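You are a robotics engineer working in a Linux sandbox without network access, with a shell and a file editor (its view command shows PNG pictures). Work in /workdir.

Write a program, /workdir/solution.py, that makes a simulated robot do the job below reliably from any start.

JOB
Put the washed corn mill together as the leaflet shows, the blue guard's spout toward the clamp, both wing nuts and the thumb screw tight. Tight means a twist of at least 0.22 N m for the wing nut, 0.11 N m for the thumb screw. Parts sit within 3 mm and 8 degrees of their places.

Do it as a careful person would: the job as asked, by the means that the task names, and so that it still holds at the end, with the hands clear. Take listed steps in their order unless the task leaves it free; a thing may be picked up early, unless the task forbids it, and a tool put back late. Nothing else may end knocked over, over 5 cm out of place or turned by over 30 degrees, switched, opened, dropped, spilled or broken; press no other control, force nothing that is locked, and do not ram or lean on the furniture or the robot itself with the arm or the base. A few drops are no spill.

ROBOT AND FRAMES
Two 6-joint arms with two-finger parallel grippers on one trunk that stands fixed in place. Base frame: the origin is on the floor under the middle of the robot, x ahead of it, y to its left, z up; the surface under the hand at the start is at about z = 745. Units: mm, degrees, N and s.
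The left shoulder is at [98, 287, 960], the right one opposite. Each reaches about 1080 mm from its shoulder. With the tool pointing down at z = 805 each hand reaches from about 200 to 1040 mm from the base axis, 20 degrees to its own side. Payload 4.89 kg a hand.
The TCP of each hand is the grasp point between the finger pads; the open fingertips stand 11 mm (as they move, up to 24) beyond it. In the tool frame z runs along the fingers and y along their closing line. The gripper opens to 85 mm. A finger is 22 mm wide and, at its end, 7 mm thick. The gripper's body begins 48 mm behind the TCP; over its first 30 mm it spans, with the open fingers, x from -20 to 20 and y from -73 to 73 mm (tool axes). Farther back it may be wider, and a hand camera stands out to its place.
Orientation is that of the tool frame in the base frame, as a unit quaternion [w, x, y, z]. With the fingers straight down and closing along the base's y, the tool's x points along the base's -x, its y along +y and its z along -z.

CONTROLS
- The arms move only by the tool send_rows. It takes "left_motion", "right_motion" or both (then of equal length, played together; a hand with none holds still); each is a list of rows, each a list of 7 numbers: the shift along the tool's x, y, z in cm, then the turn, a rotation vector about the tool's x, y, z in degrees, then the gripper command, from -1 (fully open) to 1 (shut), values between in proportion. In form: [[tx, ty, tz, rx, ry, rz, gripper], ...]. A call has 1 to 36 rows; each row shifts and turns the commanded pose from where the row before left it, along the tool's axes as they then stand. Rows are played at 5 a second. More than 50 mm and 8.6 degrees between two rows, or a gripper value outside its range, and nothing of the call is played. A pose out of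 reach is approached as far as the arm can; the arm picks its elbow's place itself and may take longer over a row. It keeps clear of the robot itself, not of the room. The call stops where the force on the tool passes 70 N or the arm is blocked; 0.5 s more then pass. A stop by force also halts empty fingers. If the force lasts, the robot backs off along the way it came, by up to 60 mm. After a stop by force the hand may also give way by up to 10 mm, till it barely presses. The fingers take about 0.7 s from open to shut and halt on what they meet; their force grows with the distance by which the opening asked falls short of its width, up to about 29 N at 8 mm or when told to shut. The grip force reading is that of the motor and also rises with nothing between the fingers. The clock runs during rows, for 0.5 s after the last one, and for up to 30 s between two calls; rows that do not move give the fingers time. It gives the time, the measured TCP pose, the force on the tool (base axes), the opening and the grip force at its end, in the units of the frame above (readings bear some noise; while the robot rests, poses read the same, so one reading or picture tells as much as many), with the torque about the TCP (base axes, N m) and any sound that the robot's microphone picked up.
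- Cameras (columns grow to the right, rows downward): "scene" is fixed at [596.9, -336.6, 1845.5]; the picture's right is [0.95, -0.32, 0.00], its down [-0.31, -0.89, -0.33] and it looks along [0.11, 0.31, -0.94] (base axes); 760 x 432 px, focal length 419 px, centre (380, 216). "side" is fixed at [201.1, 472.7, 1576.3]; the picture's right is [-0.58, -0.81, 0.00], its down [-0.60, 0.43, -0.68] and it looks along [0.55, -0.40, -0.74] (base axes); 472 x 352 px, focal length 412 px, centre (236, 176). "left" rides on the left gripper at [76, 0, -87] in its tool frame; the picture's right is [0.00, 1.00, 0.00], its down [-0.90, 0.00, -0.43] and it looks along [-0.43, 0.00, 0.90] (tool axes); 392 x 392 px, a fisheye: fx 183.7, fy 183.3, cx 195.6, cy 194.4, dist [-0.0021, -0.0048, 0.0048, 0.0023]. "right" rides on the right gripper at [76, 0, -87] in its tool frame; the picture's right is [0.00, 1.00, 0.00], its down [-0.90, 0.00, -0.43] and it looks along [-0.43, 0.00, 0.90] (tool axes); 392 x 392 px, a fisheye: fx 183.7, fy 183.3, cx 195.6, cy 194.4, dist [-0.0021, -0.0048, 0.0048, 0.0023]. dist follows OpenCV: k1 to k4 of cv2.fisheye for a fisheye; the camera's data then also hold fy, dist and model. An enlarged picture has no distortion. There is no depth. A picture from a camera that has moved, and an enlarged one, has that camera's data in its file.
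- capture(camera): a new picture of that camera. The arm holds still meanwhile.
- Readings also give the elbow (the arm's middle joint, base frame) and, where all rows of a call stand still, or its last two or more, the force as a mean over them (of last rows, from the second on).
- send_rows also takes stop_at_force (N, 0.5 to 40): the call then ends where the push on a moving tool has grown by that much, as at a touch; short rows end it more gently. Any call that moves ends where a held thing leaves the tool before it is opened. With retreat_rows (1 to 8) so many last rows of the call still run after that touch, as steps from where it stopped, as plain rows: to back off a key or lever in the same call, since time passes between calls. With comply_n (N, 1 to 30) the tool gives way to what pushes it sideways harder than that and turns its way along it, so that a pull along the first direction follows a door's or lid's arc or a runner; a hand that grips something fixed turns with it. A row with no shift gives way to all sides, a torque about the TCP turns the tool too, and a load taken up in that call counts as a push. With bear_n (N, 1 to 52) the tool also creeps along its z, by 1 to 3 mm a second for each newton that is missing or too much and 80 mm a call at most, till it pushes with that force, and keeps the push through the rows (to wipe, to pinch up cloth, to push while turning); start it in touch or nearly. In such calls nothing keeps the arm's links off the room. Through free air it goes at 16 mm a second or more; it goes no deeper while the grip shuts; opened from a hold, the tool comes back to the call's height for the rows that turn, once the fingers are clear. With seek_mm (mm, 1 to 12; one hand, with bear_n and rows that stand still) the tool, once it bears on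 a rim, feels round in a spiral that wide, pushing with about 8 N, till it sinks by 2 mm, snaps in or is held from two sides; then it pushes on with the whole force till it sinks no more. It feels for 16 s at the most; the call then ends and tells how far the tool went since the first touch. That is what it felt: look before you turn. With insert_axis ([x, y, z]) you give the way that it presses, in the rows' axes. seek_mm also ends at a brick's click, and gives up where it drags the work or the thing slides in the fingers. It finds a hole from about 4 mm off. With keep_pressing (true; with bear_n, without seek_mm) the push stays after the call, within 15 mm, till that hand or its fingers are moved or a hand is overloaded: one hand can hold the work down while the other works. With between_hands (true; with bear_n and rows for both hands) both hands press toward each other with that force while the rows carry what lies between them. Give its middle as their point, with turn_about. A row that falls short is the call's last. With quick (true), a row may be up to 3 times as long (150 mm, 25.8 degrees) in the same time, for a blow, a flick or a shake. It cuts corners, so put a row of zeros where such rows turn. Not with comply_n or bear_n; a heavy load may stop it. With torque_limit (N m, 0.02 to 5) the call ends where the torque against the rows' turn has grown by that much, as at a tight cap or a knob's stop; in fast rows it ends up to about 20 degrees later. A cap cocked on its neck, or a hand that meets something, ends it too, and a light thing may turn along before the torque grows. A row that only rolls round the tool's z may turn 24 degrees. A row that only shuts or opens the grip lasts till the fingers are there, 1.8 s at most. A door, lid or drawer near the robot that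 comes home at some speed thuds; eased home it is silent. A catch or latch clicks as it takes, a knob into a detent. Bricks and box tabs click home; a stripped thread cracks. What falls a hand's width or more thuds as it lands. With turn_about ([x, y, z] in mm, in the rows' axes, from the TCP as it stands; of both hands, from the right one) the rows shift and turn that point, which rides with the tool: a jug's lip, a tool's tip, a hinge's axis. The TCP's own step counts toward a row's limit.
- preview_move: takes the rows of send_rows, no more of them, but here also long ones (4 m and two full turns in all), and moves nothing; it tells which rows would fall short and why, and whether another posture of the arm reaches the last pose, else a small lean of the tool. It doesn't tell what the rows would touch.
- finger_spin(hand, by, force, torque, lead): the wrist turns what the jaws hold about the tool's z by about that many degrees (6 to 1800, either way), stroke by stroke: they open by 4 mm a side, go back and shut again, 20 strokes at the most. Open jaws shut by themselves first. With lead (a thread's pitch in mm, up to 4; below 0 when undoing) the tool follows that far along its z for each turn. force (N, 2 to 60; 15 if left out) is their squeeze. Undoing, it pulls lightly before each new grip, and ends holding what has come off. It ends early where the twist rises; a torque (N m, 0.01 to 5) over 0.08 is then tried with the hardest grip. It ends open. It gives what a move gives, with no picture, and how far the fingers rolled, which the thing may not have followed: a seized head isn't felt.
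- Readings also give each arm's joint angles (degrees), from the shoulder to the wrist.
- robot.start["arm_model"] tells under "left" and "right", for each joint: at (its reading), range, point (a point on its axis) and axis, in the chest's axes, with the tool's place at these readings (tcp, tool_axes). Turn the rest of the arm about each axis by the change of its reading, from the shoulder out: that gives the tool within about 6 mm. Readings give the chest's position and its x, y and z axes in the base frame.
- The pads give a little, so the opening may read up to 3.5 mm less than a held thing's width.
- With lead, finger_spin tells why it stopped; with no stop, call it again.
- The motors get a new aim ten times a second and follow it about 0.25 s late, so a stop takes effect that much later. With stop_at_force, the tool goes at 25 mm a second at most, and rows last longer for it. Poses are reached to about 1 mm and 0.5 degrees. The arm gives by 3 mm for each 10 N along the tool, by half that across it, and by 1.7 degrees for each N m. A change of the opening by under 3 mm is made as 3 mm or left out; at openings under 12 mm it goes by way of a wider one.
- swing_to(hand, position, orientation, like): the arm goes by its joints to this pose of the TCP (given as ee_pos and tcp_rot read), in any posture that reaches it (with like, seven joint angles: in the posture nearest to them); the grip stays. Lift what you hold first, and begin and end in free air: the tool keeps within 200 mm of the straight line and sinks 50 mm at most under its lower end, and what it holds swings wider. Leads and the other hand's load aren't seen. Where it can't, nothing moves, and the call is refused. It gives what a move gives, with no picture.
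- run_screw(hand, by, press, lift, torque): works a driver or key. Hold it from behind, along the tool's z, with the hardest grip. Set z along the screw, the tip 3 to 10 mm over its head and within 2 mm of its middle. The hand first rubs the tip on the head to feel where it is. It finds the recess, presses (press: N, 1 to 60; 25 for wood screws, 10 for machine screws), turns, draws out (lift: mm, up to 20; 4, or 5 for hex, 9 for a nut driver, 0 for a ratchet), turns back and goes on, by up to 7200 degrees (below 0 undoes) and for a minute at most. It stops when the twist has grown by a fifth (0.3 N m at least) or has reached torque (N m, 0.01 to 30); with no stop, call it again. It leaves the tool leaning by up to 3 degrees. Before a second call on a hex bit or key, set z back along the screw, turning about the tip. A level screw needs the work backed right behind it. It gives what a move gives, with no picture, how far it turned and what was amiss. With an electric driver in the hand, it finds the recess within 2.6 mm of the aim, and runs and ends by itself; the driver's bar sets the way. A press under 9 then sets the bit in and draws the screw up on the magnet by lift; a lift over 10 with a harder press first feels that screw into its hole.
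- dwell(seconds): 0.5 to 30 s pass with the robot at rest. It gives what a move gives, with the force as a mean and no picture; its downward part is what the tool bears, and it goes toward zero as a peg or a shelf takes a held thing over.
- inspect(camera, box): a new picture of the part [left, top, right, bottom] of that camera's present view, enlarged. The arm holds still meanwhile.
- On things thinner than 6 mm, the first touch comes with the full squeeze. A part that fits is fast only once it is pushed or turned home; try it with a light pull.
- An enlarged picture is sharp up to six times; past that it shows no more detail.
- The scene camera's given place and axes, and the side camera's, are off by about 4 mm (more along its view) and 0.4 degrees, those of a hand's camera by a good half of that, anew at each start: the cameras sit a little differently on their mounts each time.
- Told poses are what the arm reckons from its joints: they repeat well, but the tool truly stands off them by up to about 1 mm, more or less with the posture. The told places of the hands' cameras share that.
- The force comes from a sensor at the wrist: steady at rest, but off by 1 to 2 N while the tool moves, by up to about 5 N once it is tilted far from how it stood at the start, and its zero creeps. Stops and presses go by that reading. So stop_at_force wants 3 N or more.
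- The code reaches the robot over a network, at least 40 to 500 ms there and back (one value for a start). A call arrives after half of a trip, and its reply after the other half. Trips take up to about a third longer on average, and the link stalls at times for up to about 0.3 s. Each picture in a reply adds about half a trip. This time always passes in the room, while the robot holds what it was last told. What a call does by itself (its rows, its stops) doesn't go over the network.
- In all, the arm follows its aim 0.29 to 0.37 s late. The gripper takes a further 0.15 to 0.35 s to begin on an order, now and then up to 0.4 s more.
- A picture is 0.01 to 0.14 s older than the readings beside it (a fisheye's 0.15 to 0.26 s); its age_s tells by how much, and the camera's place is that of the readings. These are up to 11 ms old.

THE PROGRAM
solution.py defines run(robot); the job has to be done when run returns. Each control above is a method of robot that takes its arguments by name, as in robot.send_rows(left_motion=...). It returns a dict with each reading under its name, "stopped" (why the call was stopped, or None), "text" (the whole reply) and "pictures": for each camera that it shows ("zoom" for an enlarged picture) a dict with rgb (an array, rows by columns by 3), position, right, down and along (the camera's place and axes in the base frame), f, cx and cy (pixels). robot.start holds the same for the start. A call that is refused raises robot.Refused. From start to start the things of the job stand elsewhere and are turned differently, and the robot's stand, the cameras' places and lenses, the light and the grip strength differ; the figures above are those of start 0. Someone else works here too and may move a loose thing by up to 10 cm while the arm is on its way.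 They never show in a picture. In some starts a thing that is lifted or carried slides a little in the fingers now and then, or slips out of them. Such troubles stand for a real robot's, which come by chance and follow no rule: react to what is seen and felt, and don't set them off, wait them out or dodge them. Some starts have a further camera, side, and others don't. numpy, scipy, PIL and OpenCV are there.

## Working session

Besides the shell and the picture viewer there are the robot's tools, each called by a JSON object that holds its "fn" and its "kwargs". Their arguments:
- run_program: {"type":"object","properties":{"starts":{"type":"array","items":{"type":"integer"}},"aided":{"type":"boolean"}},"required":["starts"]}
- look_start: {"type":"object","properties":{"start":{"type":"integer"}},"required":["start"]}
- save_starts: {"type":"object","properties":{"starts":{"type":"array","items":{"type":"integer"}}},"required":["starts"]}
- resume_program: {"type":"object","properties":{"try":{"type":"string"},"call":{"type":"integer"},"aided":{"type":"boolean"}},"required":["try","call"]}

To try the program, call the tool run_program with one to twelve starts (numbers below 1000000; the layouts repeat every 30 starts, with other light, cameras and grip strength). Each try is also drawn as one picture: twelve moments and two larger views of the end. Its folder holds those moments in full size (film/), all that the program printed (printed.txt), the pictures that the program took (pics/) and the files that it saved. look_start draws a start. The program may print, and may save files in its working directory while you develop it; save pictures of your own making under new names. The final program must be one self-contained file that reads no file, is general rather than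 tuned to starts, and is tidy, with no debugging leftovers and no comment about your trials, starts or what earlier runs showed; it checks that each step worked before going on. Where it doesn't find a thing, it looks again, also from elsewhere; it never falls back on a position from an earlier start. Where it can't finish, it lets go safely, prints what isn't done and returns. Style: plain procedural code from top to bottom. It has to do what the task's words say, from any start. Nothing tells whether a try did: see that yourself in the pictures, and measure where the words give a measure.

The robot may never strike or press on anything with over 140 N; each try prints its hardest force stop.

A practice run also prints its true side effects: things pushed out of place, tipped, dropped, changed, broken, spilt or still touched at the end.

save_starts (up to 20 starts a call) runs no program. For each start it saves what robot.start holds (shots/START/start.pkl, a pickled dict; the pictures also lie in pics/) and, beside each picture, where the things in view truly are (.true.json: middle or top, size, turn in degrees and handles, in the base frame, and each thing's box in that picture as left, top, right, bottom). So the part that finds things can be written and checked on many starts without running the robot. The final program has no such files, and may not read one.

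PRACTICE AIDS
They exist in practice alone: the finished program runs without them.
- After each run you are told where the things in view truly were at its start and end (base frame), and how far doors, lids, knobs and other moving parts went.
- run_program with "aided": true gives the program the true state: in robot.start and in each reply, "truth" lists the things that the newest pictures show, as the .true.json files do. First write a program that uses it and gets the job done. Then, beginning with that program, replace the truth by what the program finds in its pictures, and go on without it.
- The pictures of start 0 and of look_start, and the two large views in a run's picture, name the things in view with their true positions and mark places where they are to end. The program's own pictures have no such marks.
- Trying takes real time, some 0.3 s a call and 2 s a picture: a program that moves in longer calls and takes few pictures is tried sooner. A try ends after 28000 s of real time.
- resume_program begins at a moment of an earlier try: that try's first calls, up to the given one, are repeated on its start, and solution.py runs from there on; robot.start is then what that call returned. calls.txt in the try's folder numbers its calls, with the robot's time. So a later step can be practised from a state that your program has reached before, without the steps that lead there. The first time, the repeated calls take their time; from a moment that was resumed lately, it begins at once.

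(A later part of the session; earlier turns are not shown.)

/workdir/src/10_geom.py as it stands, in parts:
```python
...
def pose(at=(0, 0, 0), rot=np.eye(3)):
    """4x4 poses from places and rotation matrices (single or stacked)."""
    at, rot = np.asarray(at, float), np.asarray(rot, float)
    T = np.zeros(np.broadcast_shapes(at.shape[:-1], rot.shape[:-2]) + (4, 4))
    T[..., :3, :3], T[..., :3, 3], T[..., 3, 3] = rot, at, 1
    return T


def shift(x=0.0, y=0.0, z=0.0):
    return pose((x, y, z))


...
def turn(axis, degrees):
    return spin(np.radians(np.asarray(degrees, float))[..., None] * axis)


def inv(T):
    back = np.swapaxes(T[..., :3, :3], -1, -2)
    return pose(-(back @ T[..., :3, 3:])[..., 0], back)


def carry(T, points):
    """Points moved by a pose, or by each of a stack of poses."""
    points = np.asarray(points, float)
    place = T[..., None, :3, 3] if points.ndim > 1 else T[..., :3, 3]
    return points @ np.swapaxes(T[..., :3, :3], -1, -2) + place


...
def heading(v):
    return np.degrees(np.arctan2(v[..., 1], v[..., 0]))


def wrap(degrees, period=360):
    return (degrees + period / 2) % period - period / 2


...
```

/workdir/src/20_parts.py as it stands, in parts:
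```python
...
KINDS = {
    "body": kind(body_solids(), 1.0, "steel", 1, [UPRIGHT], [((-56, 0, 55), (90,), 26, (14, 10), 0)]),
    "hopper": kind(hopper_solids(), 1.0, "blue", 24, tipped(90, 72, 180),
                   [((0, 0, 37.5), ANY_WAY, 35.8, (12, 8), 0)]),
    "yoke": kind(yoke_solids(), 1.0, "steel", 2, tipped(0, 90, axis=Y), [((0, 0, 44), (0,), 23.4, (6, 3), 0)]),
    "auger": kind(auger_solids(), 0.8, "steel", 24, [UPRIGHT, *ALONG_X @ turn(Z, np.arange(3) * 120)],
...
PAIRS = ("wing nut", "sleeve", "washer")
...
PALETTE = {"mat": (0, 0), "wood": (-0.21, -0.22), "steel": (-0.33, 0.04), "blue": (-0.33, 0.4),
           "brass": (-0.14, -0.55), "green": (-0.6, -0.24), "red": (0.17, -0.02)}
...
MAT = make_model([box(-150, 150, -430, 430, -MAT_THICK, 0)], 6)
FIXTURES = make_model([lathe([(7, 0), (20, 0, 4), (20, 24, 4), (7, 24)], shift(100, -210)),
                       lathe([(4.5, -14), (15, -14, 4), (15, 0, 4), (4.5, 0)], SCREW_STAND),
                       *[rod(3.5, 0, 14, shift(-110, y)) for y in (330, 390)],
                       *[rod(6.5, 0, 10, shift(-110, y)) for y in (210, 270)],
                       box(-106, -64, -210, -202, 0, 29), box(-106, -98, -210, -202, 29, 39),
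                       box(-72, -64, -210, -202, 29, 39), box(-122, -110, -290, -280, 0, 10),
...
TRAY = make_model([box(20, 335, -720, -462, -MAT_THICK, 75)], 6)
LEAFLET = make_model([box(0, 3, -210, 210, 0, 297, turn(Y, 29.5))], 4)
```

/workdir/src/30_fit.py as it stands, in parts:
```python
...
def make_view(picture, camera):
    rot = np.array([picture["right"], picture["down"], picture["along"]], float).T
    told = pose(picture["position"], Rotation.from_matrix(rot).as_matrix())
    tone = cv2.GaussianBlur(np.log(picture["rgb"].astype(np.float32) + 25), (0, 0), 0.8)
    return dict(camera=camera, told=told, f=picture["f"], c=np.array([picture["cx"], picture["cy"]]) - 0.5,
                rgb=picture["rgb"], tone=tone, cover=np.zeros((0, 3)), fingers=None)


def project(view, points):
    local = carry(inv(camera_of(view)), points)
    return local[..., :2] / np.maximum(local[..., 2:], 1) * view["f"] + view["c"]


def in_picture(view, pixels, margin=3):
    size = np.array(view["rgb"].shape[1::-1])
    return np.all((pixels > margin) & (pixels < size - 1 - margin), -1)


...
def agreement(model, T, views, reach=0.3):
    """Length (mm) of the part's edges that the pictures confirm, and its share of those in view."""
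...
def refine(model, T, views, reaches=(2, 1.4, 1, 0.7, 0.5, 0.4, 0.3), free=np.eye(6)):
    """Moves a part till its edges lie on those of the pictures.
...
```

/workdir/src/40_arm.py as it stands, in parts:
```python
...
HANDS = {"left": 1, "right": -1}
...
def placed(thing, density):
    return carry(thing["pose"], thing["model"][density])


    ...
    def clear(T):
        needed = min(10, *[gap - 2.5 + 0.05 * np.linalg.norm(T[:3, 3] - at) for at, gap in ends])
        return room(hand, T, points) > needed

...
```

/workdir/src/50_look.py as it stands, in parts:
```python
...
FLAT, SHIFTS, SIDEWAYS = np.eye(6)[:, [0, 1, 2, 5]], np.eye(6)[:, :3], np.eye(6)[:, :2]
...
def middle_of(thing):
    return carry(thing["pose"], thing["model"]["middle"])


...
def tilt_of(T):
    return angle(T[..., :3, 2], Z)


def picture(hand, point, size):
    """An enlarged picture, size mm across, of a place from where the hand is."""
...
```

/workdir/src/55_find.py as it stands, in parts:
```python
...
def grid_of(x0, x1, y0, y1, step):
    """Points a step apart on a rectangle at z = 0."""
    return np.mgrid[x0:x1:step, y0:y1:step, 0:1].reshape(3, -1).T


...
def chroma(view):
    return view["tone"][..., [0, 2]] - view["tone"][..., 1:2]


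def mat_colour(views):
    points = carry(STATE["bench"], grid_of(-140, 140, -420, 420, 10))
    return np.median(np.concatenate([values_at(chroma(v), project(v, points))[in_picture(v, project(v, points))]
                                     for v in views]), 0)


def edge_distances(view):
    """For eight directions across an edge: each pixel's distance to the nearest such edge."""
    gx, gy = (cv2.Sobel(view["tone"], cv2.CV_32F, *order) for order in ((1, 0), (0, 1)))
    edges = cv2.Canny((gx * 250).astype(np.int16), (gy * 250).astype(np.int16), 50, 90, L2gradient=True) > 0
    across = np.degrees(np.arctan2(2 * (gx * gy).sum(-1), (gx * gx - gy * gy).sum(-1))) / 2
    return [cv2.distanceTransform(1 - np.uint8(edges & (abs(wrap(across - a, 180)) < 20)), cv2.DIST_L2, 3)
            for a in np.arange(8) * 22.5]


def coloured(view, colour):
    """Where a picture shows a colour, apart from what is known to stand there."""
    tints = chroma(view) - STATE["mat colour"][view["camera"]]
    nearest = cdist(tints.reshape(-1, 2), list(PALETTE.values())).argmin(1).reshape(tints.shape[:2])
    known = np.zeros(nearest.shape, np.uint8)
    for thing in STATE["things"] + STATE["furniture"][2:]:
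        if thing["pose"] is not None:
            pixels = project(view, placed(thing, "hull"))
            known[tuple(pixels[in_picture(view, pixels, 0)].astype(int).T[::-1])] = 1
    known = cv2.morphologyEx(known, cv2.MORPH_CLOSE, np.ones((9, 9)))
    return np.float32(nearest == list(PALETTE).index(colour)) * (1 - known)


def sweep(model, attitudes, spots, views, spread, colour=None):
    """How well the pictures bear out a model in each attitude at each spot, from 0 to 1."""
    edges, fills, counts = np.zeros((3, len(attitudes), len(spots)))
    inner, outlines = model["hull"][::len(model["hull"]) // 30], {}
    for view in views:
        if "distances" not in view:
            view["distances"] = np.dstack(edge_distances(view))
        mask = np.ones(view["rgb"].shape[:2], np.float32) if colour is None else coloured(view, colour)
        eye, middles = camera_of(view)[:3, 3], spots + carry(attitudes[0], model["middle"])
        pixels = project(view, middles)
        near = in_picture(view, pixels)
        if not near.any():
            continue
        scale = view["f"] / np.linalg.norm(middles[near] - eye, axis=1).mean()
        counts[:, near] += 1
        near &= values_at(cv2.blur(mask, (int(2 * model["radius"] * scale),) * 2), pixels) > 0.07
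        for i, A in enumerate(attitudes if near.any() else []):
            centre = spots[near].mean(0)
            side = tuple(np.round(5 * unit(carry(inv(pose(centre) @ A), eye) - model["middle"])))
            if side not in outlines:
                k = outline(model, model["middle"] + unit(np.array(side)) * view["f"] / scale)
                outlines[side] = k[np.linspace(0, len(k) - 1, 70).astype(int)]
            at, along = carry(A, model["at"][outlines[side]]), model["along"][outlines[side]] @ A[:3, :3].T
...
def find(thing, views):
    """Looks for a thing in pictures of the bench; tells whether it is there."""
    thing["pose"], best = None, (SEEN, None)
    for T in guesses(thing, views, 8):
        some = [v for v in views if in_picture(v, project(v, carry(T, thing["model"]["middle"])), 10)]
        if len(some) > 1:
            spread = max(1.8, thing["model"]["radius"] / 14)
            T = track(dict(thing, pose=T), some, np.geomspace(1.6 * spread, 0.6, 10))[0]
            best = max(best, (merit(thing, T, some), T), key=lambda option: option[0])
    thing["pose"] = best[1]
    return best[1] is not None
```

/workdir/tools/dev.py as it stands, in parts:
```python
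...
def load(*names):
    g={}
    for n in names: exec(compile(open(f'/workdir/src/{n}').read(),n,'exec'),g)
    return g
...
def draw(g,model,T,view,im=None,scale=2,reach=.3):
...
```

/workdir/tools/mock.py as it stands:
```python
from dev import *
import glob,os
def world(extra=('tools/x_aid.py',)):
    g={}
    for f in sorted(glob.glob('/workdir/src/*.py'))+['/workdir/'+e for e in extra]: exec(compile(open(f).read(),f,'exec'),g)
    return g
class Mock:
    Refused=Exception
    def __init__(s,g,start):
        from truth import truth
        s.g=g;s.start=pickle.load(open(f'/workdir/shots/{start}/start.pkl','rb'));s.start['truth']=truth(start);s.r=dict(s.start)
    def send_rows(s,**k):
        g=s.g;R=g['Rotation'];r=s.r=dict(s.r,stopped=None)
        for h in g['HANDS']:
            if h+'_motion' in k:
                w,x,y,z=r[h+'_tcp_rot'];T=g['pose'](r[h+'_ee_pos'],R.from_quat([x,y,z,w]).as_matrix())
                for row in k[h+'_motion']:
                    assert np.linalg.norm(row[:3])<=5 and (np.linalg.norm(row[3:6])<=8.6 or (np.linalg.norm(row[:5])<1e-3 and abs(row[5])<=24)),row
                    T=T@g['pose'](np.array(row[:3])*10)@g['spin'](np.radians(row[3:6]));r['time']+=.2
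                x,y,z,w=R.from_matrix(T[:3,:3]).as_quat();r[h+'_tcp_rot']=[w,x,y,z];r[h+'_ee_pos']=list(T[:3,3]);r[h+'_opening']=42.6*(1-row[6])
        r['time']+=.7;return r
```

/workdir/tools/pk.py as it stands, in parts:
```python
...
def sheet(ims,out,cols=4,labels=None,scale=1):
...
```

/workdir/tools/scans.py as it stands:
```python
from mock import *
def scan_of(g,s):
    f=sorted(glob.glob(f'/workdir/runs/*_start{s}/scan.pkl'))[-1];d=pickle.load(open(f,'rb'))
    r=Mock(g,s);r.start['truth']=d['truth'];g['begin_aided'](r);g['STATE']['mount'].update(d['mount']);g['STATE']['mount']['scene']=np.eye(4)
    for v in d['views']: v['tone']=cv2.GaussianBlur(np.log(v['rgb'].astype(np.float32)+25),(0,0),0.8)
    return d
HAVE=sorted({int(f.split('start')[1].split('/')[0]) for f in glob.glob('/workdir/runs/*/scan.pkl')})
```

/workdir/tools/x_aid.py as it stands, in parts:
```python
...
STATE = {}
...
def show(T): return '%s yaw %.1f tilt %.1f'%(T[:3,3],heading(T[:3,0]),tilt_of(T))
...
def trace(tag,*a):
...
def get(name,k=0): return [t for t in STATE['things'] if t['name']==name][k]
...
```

```bash
cd /workdir && python3 - <<'EOF'
p='src/55_find.py';s=open(p).read()
a=s.index('def edge_distances(');b=s.index('def sweep(')
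s=s[:a]+'''def edge_distances(view):
    """For eight directions across an edge: each pixel's distance to the nearest such edge."""
    gx, gy = (cv2.Sobel(view["tone"], cv2.CV_32F, *order) for order in ((1, 0), (0, 1)))
    edges = cv2.Canny((gx * 250).astype(np.int16), (gy * 250).astype(np.int16), 50, 90, L2gradient=True) > 0
    across = np.degrees(np.arctan2(2 * (gx * gy).sum(-1), (gx * gx - gy * gy).sum(-1))) / 2
    return np.dstack([cv2.distanceTransform(1 - np.uint8(edges & (abs(wrap(across - a, 180)) < 20)), cv2.DIST_L2, 3)
                      for a in np.arange(8) * 22.5])


def prepare(view):
    """Adds the maps that a search needs to a picture."""
    tints = chroma(view) - STATE["mat colour"].get(view["camera"], 0)
    colours = cdist(tints.reshape(-1, 2), list(PALETTE.values())).argmin(1).reshape(tints.shape[:2])
    return dict(view, colours=colours, distances=edge_distances(view))


def blot_out(thing, views):
    """Takes the colour off all that a known thing covers in the pictures."""
    for view in views:
        pixels, known = project(view, placed(thing, "hull")), np.zeros(view["colours"].shape, np.uint8)
        known[tuple(pixels[in_picture(view, pixels, 0)].astype(int).T[::-1])] = 1
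        view["colours"][cv2.morphologyEx(known, cv2.MORPH_CLOSE, np.ones((11, 11))) > 0] = -1


def coloured(view, colour):
    return np.float32(view["colours"] == list(PALETTE).index(colour) if colour else view["colours"] >= 0)


'''+s[b:]
s=s.replace('''        if "distances" not in view:
            view["distances"] = np.dstack(edge_distances(view))
        mask = np.ones(view["rgb"].shape[:2], np.float32) if colour is None else coloured(view, colour)
''','''        mask = coloured(view, colour)
''')
s=s.replace('''    thing["pose"] = best[1]
    return best[1] is not None''','''    thing["pose"] = best[1]
    if best[1] is not None:
        blot_out(thing, views)
    return best[1] is not None


def fit_furniture(model, spots, yaws, views):
    """The best level pose of a large thing, among some spots and headings."""
    attitudes = turn(Z, yaws)
    scores = sweep(model, attitudes, spots, views, 5)
    i, j = np.unravel_index(scores.argmax(), scores.shape)
    trace("furniture", scores.max())
    return refine(model, pose(spots[j]) @ attitudes[i], views, (8, 6, 4, 3, 3, 2), FLAT[:, [0, 1, 3]])''')
open(p,'w').write(s)
EOF
cat > tmp/f3.py <<'EOF'
from scans import *
g=world(); globals().update(g)
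ims=[];out={}
for s in HAVE:
    d=scan_of(g,s);STATE['mat colour']={};v=prepare(make_view(d['scene'],'scene'));t0=time.time()
    B=fit_furniture(MAT,grid_of(600,1100,-350,250,7)+754*Z,np.arange(-12,12.1,1.0),[v])
    L=fit_furniture(LEAFLET,carry(B@shift(z=-9),grid_of(120,330,-160,200,6)),heading(B[:3,0])+np.arange(-14,14.1,1.5),[v])
    print(s,'%.1fs'%(time.time()-t0),show(inv(d['bench'])@B),'%.2f'%agreement(MAT,B,[v],2)[1],'leaflet',show(inv(B)@L),'%.2f'%agreement(LEAFLET,L,[v],2)[1])
    im=draw(g,MAT,B,v,scale=1,reach=2);im=draw(g,LEAFLET,L,v,im,scale=1,reach=2);im=draw(g,TRAY,B,v,im,scale=1,reach=2);ims.append(im[:,250:]);out[s]=(B,L)
sheet(ims[:6],'tmp/a.png',3);pickle.dump(out,open('tmp/furn.pkl','wb'))
EOF
./py tmp/f3.py
```

```text
   0.0 furniture 0.7317970214199347
   0.0 furniture 0.6837720965631809
0 1.8s [ 6.3 -2.1  0. ] yaw -0.1 tilt 0.0 0.66 leaflet [240.42   1.74  -9.  ] yaw 2.6 tilt 0.0 0.65
   0.0 furniture 0.7710516766377289
   0.0 furniture 0.49244947529820915
1 1.7s [-2.98 -3.78  0.  ] yaw 0.2 tilt 0.0 0.62 leaflet [220.19  83.18  -9.  ] yaw -0.8 tilt 0.0 0.98
   0.0 furniture 0.7481500417812955
   0.0 furniture 0.650960588548173
2 1.8s [ 7.05 -3.94  0.  ] yaw 0.0 tilt 0.0 0.74 leaflet [193.74 -97.99  -9.  ] yaw 3.4 tilt 0.0 0.52
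   0.0 furniture 0.7217712675880354
   0.0 furniture 0.8303935600699199
3 1.8s [-2.93 -4.51  0.  ] yaw 0.2 tilt 0.0 0.57 leaflet [214.42 -57.54  -9.  ] yaw 11.5 tilt 0.0 0.75
   0.0 furniture 0.7860008816321503
   0.0 furniture 0.6654369939488295
4 1.8s [ 5.11 -7.72  0.  ] yaw 0.6 tilt 0.0 0.75 leaflet [ 212.07 -132.7    -9.  ] yaw 4.4 tilt 0.0 0.52
   0.0 furniture 0.8165457065006506
   0.0 furniture 0.6687138261300043
5 1.8s [-5.14  1.21  0.  ] yaw -0.0 tilt 0.0 0.70 leaflet [211.26 -58.56  -9.  ] yaw -2.0 tilt 0.0 0.70
   0.0 furniture 0.7736058738169492
   0.0 furniture 0.5442717292961723
6 1.9s [-12.14   2.5    0.  ] yaw -0.2 tilt 0.0 0.67 leaflet [ 174.04 -106.78   -9.  ] yaw -3.2 tilt 0.0 0.54
   0.0 furniture 0.7906685350319885
   0.0 furniture 0.5444232381000363
7 1.8s [ -4.39 -12.81   0.  ] yaw 0.6 tilt 0.0 0.62 leaflet [180.4  -13.85  -9.  ] yaw -0.8 tilt 0.0 0.95
   0.0 furniture 0.8221406392052056
   0.0 furniture 0.6446752533758406
8 1.8s [-4.63  3.67  0.  ] yaw -0.4 tilt 0.0 0.66 leaflet [151.87 -15.11  -9.  ] yaw 0.4 tilt 0.0 0.57
   0.0 furniture 0.7570271135964718
   0.0 furniture 0.6225856563598869
9 1.9s [-6.54 -3.64  0.  ] yaw 1.2 tilt 0.0 0.55 leaflet [156.38 151.12  -9.  ] yaw 0.9 tilt 0.0 0.43
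   0.0 furniture 0.7913614368995213
   0.0 furniture 0.52263132966796
10 1.7s [1.08 0.48 0.  ] yaw 0.2 tilt 0.0 0.69 leaflet [191.65  13.48  -9.  ] yaw 0.6 tilt 0.0 0.82
```

View /workdir/tmp/a.png

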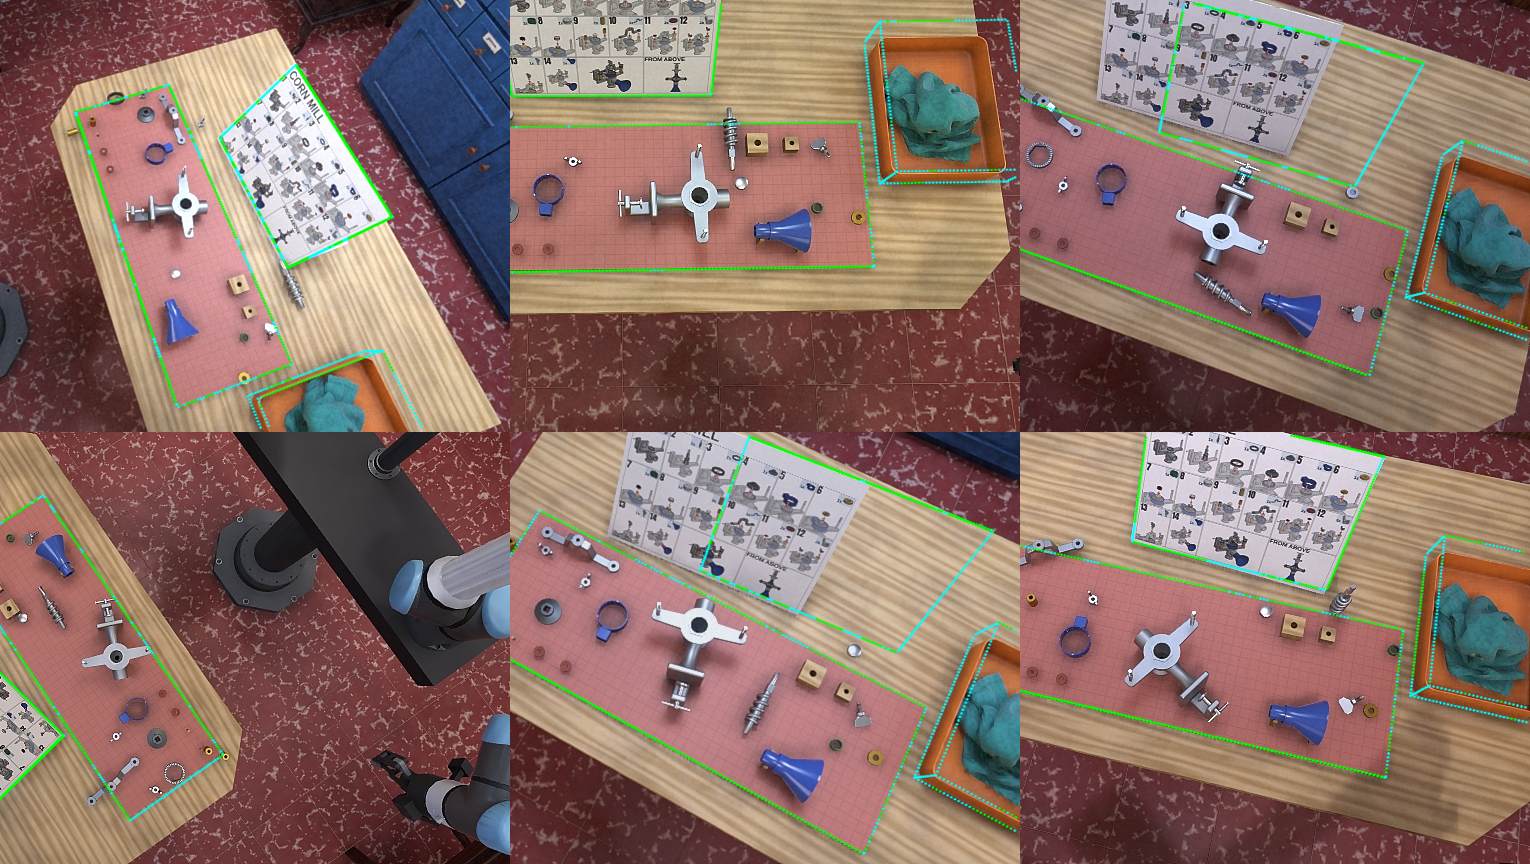

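```bash
cd /workdir && python3 - <<'EOF'
p='src/55_find.py';s=open(p).read()
s=s.replace('def fit_furniture(model, spots, yaws, views):','def fit_furniture(model, spots, yaws, views, colour=None):').replace('scores = sweep(model, attitudes, spots, views, 5)','scores = sweep(model, attitudes, spots, views, 5, colour)')
s=s.replace('''        near = in_picture(view, pixels)
        if not near.any():
            continue
        scale = view["f"] / np.linalg.norm(middles[near] - eye, axis=1).mean()
''','''        near = in_picture(view, pixels, -0.2 * model["radius"])
        if not near.any():
            continue
        scale = view["f"] / np.linalg.norm(middles[near] - eye, axis=1).mean()
''')
open(p,'w').write(s)
EOF
cat > tmp/f3.py <<'EOF'
from scans import *
g=world(); globals().update(g);g['trace']=lambda *a:None
ims=[];out={}
for s in HAVE:
    d=scan_of(g,s);STATE['mat colour']={};v=prepare(make_view(d['scene'],'scene'));t0=time.time();V=d['views']
    B=STATE['bench']=fit_furniture(MAT,grid_of(600,1100,-350,250,7)+754*Z,np.arange(-12,12.1,1.0),[v])
    STATE['mat colour']['scene']=mat_colour([v]);v=prepare(v)
    L=fit_furniture(LEAFLET,carry(B@shift(z=-9),grid_of(120,330,-160,200,6)),heading(B[:3,0])+np.arange(-14,14.1,1.5),[v],'steel')
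    B2=refine(MAT,B,V,(12,9,6,4,3,2,1.5,1,1),FLAT);B3=refine(FIXTURES,B2,V,(2,1.5,1,1,.7,.5),FLAT)
    L2=refine(LEAFLET,B2@inv(B)@L,V,(8,6,4,3,2,1.5,1),FLAT[:,[0,1,3]])
    print(s,'%.1fs'%(time.time()-t0),'mat',show(inv(d['bench'])@B2),'%.2f'%agreement(MAT,B2,V,1)[1],'fix',show(inv(B2)@B3),'%.2f'%agreement(FIXTURES,B3,V,.6)[1],'leaflet',show(inv(B)@L),show(inv(B2)@L2),'%.2f'%agreement(LEAFLET,L2,V,2)[1])
    im=draw(g,MAT,B,v,scale=1,reach=2);im=draw(g,LEAFLET,L,v,im,scale=1,reach=2);ims.append(im[::1,100:]);out[s]=(B2,L2)
sheet(ims,'tmp/a.png',4,scale=.55);pickle.dump(out,open('tmp/furn.pkl','wb'))
EOF
./py tmp/f3.py
```

```text
0 3.3s mat [-0.5   0.04  0.19] yaw 0.0 tilt 0.0 0.71 fix [ 0.18 -0.5   1.34] yaw -0.0 tilt 0.0 0.26 leaflet [240.42   1.74  -9.  ] yaw 2.6 tilt 0.0 [239.61  -2.38  -9.  ] yaw 2.5 tilt 0.0 0.70
1 3.3s mat [-0.12 -0.32 -0.12] yaw 0.2 tilt 0.0 0.70 fix [ 0.26 -0.58  2.74] yaw 0.1 tilt 0.0 0.25 leaflet [220.19  83.18  -9.  ] yaw -0.8 tilt 0.0 [220.82  87.11  -9.  ] yaw -0.6 tilt 0.0 0.85
2 3.3s mat [ 1.26 -1.26 -1.3 ] yaw 0.0 tilt 0.0 0.71 fix [ 0.4   0.93 -0.06] yaw 0.0 tilt 0.0 0.25 leaflet [218.05  48.97  -9.  ] yaw 4.2 tilt 0.0 [215.16  51.35  -9.  ] yaw 3.4 tilt 0.0 0.84
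3 3.2s mat [ 0.23  0.64 -3.1 ] yaw -0.2 tilt 0.0 0.60 fix [ 0.6  -0.29  1.48] yaw 0.1 tilt 0.0 0.23 leaflet [214.42 -57.54  -9.  ] yaw 11.5 tilt 0.0 [217.59 -53.04  -9.  ] yaw 11.1 tilt 0.0 0.77
4 3.1s mat [0.61 0.15 0.39] yaw -0.1 tilt 0.0 0.70 fix [-0.49  0.25  2.53] yaw 0.1 tilt 0.0 0.25 leaflet [192.45  69.2   -9.  ] yaw 6.0 tilt 0.0 [189.33  69.69  -9.  ] yaw 5.1 tilt 0.0 0.82
5 3.2s mat [ 0.22 -0.84 -1.37] yaw -0.0 tilt 0.0 0.78 fix [0.73 0.7  1.66] yaw 0.1 tilt 0.0 0.29 leaflet [211.26 -58.56  -9.  ] yaw -2.0 tilt 0.0 [210.63 -56.39  -9.  ] yaw -3.9 tilt 0.0 0.77
6 3.3s mat [ 1.72  0.19 -1.01] yaw -0.2 tilt 0.0 0.64 fix [ 0.26 -0.91  0.23] yaw 0.2 tilt 0.0 0.28 leaflet [209.73  29.84  -9.  ] yaw 6.1 tilt 0.0 [209.07  33.03  -9.  ] yaw 6.4 tilt 0.0 0.86
7 3.4s mat [ 0.52 -0.55 -0.85] yaw 0.1 tilt 0.0 0.67 fix [ 0.81 -0.08  1.25] yaw 0.1 tilt 0.0 0.27 leaflet [180.4  -13.85  -9.  ] yaw -0.8 tilt 0.0 [180.97 -17.28  -9.  ] yaw -0.7 tilt 0.0 0.78
8 3.4s mat [-0.62  0.08 -2.92] yaw 0.1 tilt 0.0 0.71 fix [ 0.63 -0.52  2.16] yaw 0.1 tilt 0.0 0.27 leaflet [151.84 -15.1   -9.  ] yaw 0.4 tilt 0.0 [153.92 -18.38  -9.  ] yaw 0.3 tilt 0.0 0.61
9 3.2s mat [ 4.15 -0.09 -1.3 ] yaw 1.0 tilt 0.0 0.61 fix [0.13 0.82 1.57] yaw 0.0 tilt 0.0 0.23 leaflet [207.38  -4.    -9.  ] yaw 4.0 tilt 0.0 [205.98  -6.55  -9.  ] yaw 3.7 tilt 0.0 0.88
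10 3.4s mat [-0.23  0.37  0.09] yaw 0.2 tilt 0.0 0.62 fix [ 0.5  -0.16  1.23] yaw 0.0 tilt 0.0 0.27 leaflet [191.65  13.48  -9.  ] yaw 0.6 tilt 0.0 [195.66   9.47  -9.  ] yaw 2.0 tilt 0.0 0.86
```

View /workdir/tmp/a.png

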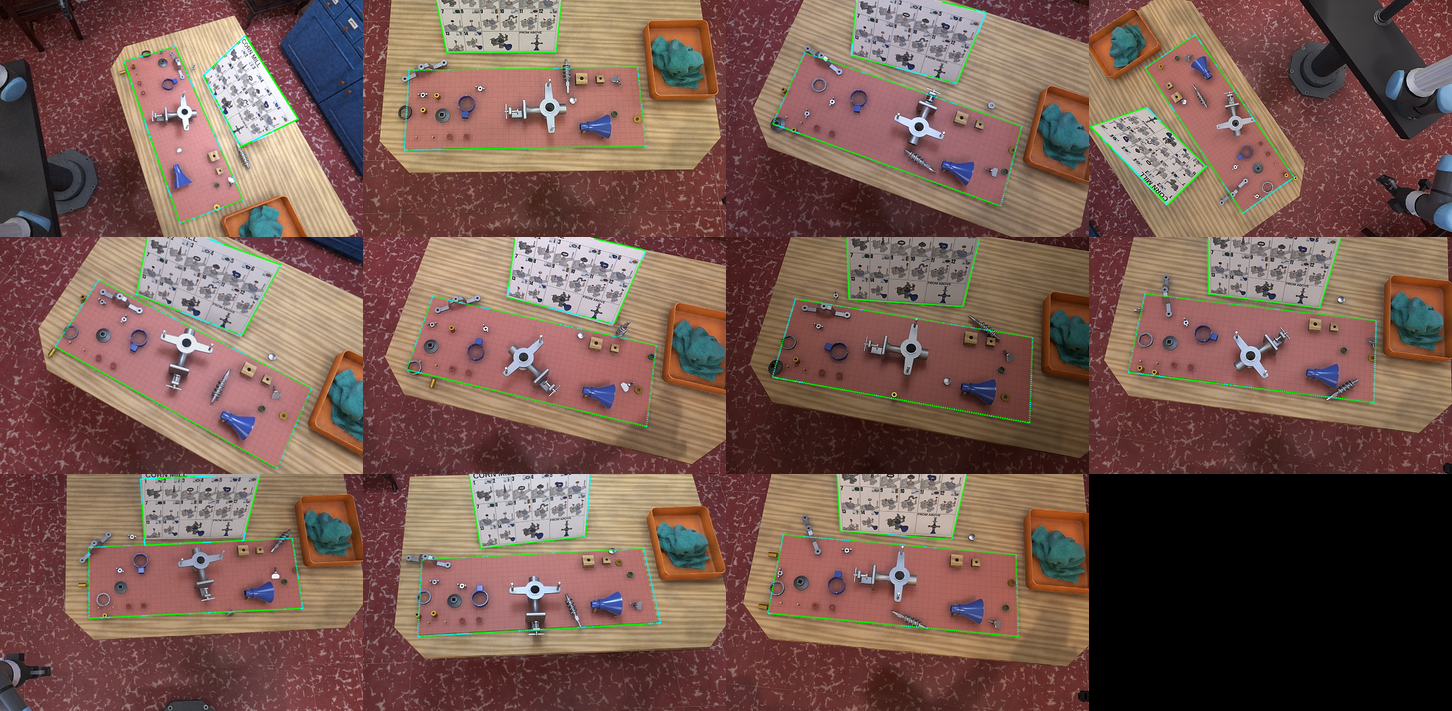

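```bash
cd /workdir && cat > tmp/f2.py <<'EOF'
from scans import *
g=world(); globals().update(g)
log=[]
def tr(tag,*a):
    if tag=='guess': log.append(['%.2f'%a[0]])
    if tag=='merit':
        th,T,s,f,al=a;log.append('     %s s %.2f f %.2f al %.1f'%(show(pose(carry(T,th['model']['middle']),T[:3,:3])),s,f,al))
g['trace']=tr
verbose=[a for a in sys.argv[1:] if not a.isdigit()]
F=pickle.load(open('tmp/furn.pkl','rb'))
for s in [int(a) for a in sys.argv[1:] if a.isdigit()] or HAVE:
    d=scan_of(g,s);V=d['views'];true=STATE['things'];STATE['things']=[];t0=time.time()
    B,L=F[s];STATE['bench']=B
    for f,p in zip(STATE['furniture'],(B,B,L)): f['pose']=p
    STATE['mat colour']={h:mat_colour([v for v in V if v['camera']==h]) for h in HANDS}
    V=[prepare(v) for v in V];blot_out(STATE['furniture'][2],V)
    out=[]
    for n,k in KINDS.items():
        for _ in range(1+(n in PAIRS)):
            t=dict(k,name=n,hand=None,pose=None);STATE['things'].append(t);log.clear();t1=time.time();ok=find(t,V)
            e=min([np.linalg.norm(middle_of(t)-middle_of(u)) for u in true if u['name']==n]+[999]) if ok else -1
            out.append('%s %s'%(n[:5],'MISS' if not ok else '%.0f/%.0f'%(e,tilt_of(t['pose'])) if e<999 else '%s/%.0f'%(carry(inv(B),middle_of(t)).round(),tilt_of(t['pose']))))
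            if n in verbose or 'all' in verbose: print(n,'%.1fs'%(time.time()-t1),[l[0] for l in log if type(l)==list]);print('\n'.join(l for l in log if type(l)==str))
    print(s,'%.0fs'%(time.time()-t0),' | '.join(out),flush=True)
    pickle.dump([(t['name'],t['pose']) for t in STATE['things']],open(f'tmp/found{s}.pkl','wb'))
EOF
(./py tmp/f2.py 0 1 2 3 4 5 > tmp/o1.txt 2>&1 &) ; ./py tmp/f2.py 6 7 8 9 10 > tmp/o2.txt 2>&1; sleep 60; cat tmp/o1.txt tmp/o2.txt
```

```text
Still running in the background as job /tmp/bash_jobs.1000/f69f1cec6195 (pid 3261).
```

```bash
cd /workdir && cat > tmp/f4.py <<'EOF'
from scans import *
g=world(); globals().update(g)
F=pickle.load(open('tmp/furn.pkl','rb'));s=4
d=scan_of(g,s);V=d['views'];B,L=F[s];ims=[]
for i in (0,1,20,21,22,23,28,29):
    v=V[i];im=draw(g,FIXTURES,B,v,scale=1,reach=.6);im=draw(g,TRAY,B,v,im,scale=1,reach=1);ims.append(im)
sheet(ims,'tmp/b.png',4)
EOF
./py tmp/f4.py
```

```text
(no output)
```

View /workdir/tmp/b.png

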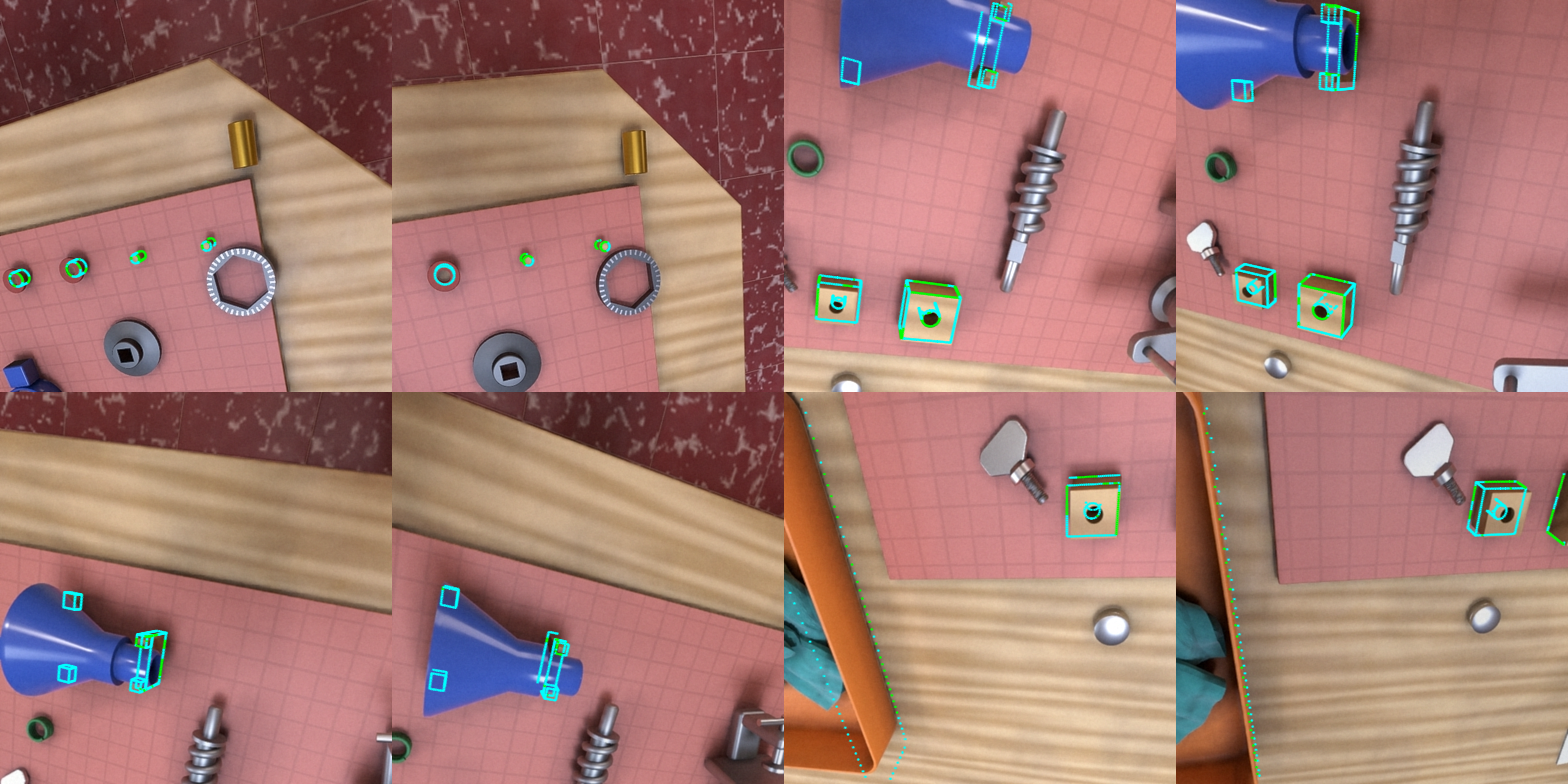

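```bash
cd /workdir && cat tmp/o1.txt tmp/o2.txt
```

```text
0 181s body 2/0 | hoppe 2/91 | yoke 3/0 | auger MISS | guard 1/179 | hub b 3/0 | ring  1/163 | thumb [ 128. -346.    9.]/104 | wing  2/0 | wing  MISS | cup 3/13 | thrus 1/0 | sleev 2/2 | sleev 2/88 | sprin 2/0 | washe 1/0 | washe MISS
1 118s body 1/0 | hoppe 2/91 | yoke 2/0 | auger 2/91 | guard 2/0 | hub b 3/0 | ring  2/164 | thumb [  91. -346.    9.]/103 | wing  2/7 | wing  2/0 | cup 2/0 | thrus 2/0 | sleev 1/0 | sleev 2/0 | sprin 2/8 | washe 2/10 | washe 2/0
2 139s body 2/0 | hoppe 2/91 | yoke 1/0 | auger MISS | guard 1/0 | hub b 2/0 | ring  2/179 | thumb [ -44. -362.    9.]/104 | wing  1/0 | wing  1/0 | cup 2/177 | thrus 98/86 | sleev 2/0 | sleev MISS | sprin 1/0 | washe 2/0 | washe 1/0
3 136s body 2/0 | hoppe 2/91 | yoke 1/4 | auger MISS | guard 3/0 | hub b 3/0 | ring  3/178 | thumb [ -59. -347.    8.]/103 | wing  MISS | wing  MISS | cup 2/0 | thrus 2/0 | sleev 1/0 | sleev MISS | sprin 6/17 | washe 3/7 | washe 3/12
6 157s body 2/0 | hoppe 2/91 | yoke 3/0 | auger MISS | guard 3/0 | hub b 2/19 | ring  3/180 | thumb [  66. -345.    8.]/105 | wing  2/0 | wing  3/0 | cup 1/0 | thrus 2/0 | sleev 2/0 | sleev 1/0 | sprin 4/14 | washe 2/0 | washe 2/0
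7 139s body 1/0 | hoppe 1/91 | yoke 2/4 | auger MISS | guard 1/0 | hub b 3/0 | ring  1/180 | thumb [  60. -424.    9.]/104 | wing  1/0 | wing  MISS | cup 2/0 | thrus 1/0 | sleev 1/0 | sleev 1/0 | sprin 3/9 | washe 2/0 | washe 2/0
8 141s body 2/0 | hoppe 1/91 | yoke 2/4 | auger MISS | guard 2/0 | hub b 2/0 | ring  2/180 | thumb [   1. -336.    8.]/104 | wing  2/0 | wing  MISS | cup MISS | thrus 2/0 | sleev 2/0 | sleev 1/91 | sprin 7/13 | washe 2/10 | washe 2/0
9 141s body 1/0 | hoppe 1/91 | yoke 4/0 | auger MISS | guard 3/0 | hub b 3/0 | ring  3/179 | thumb [ -83. -358.    9.]/103 | wing  4/0 | wing  MISS | cup 1/0 | thrus 1/0 | sleev 3/0 | sleev 4/0 | sprin 4/9 | washe 2/11 | washe 2/0
```

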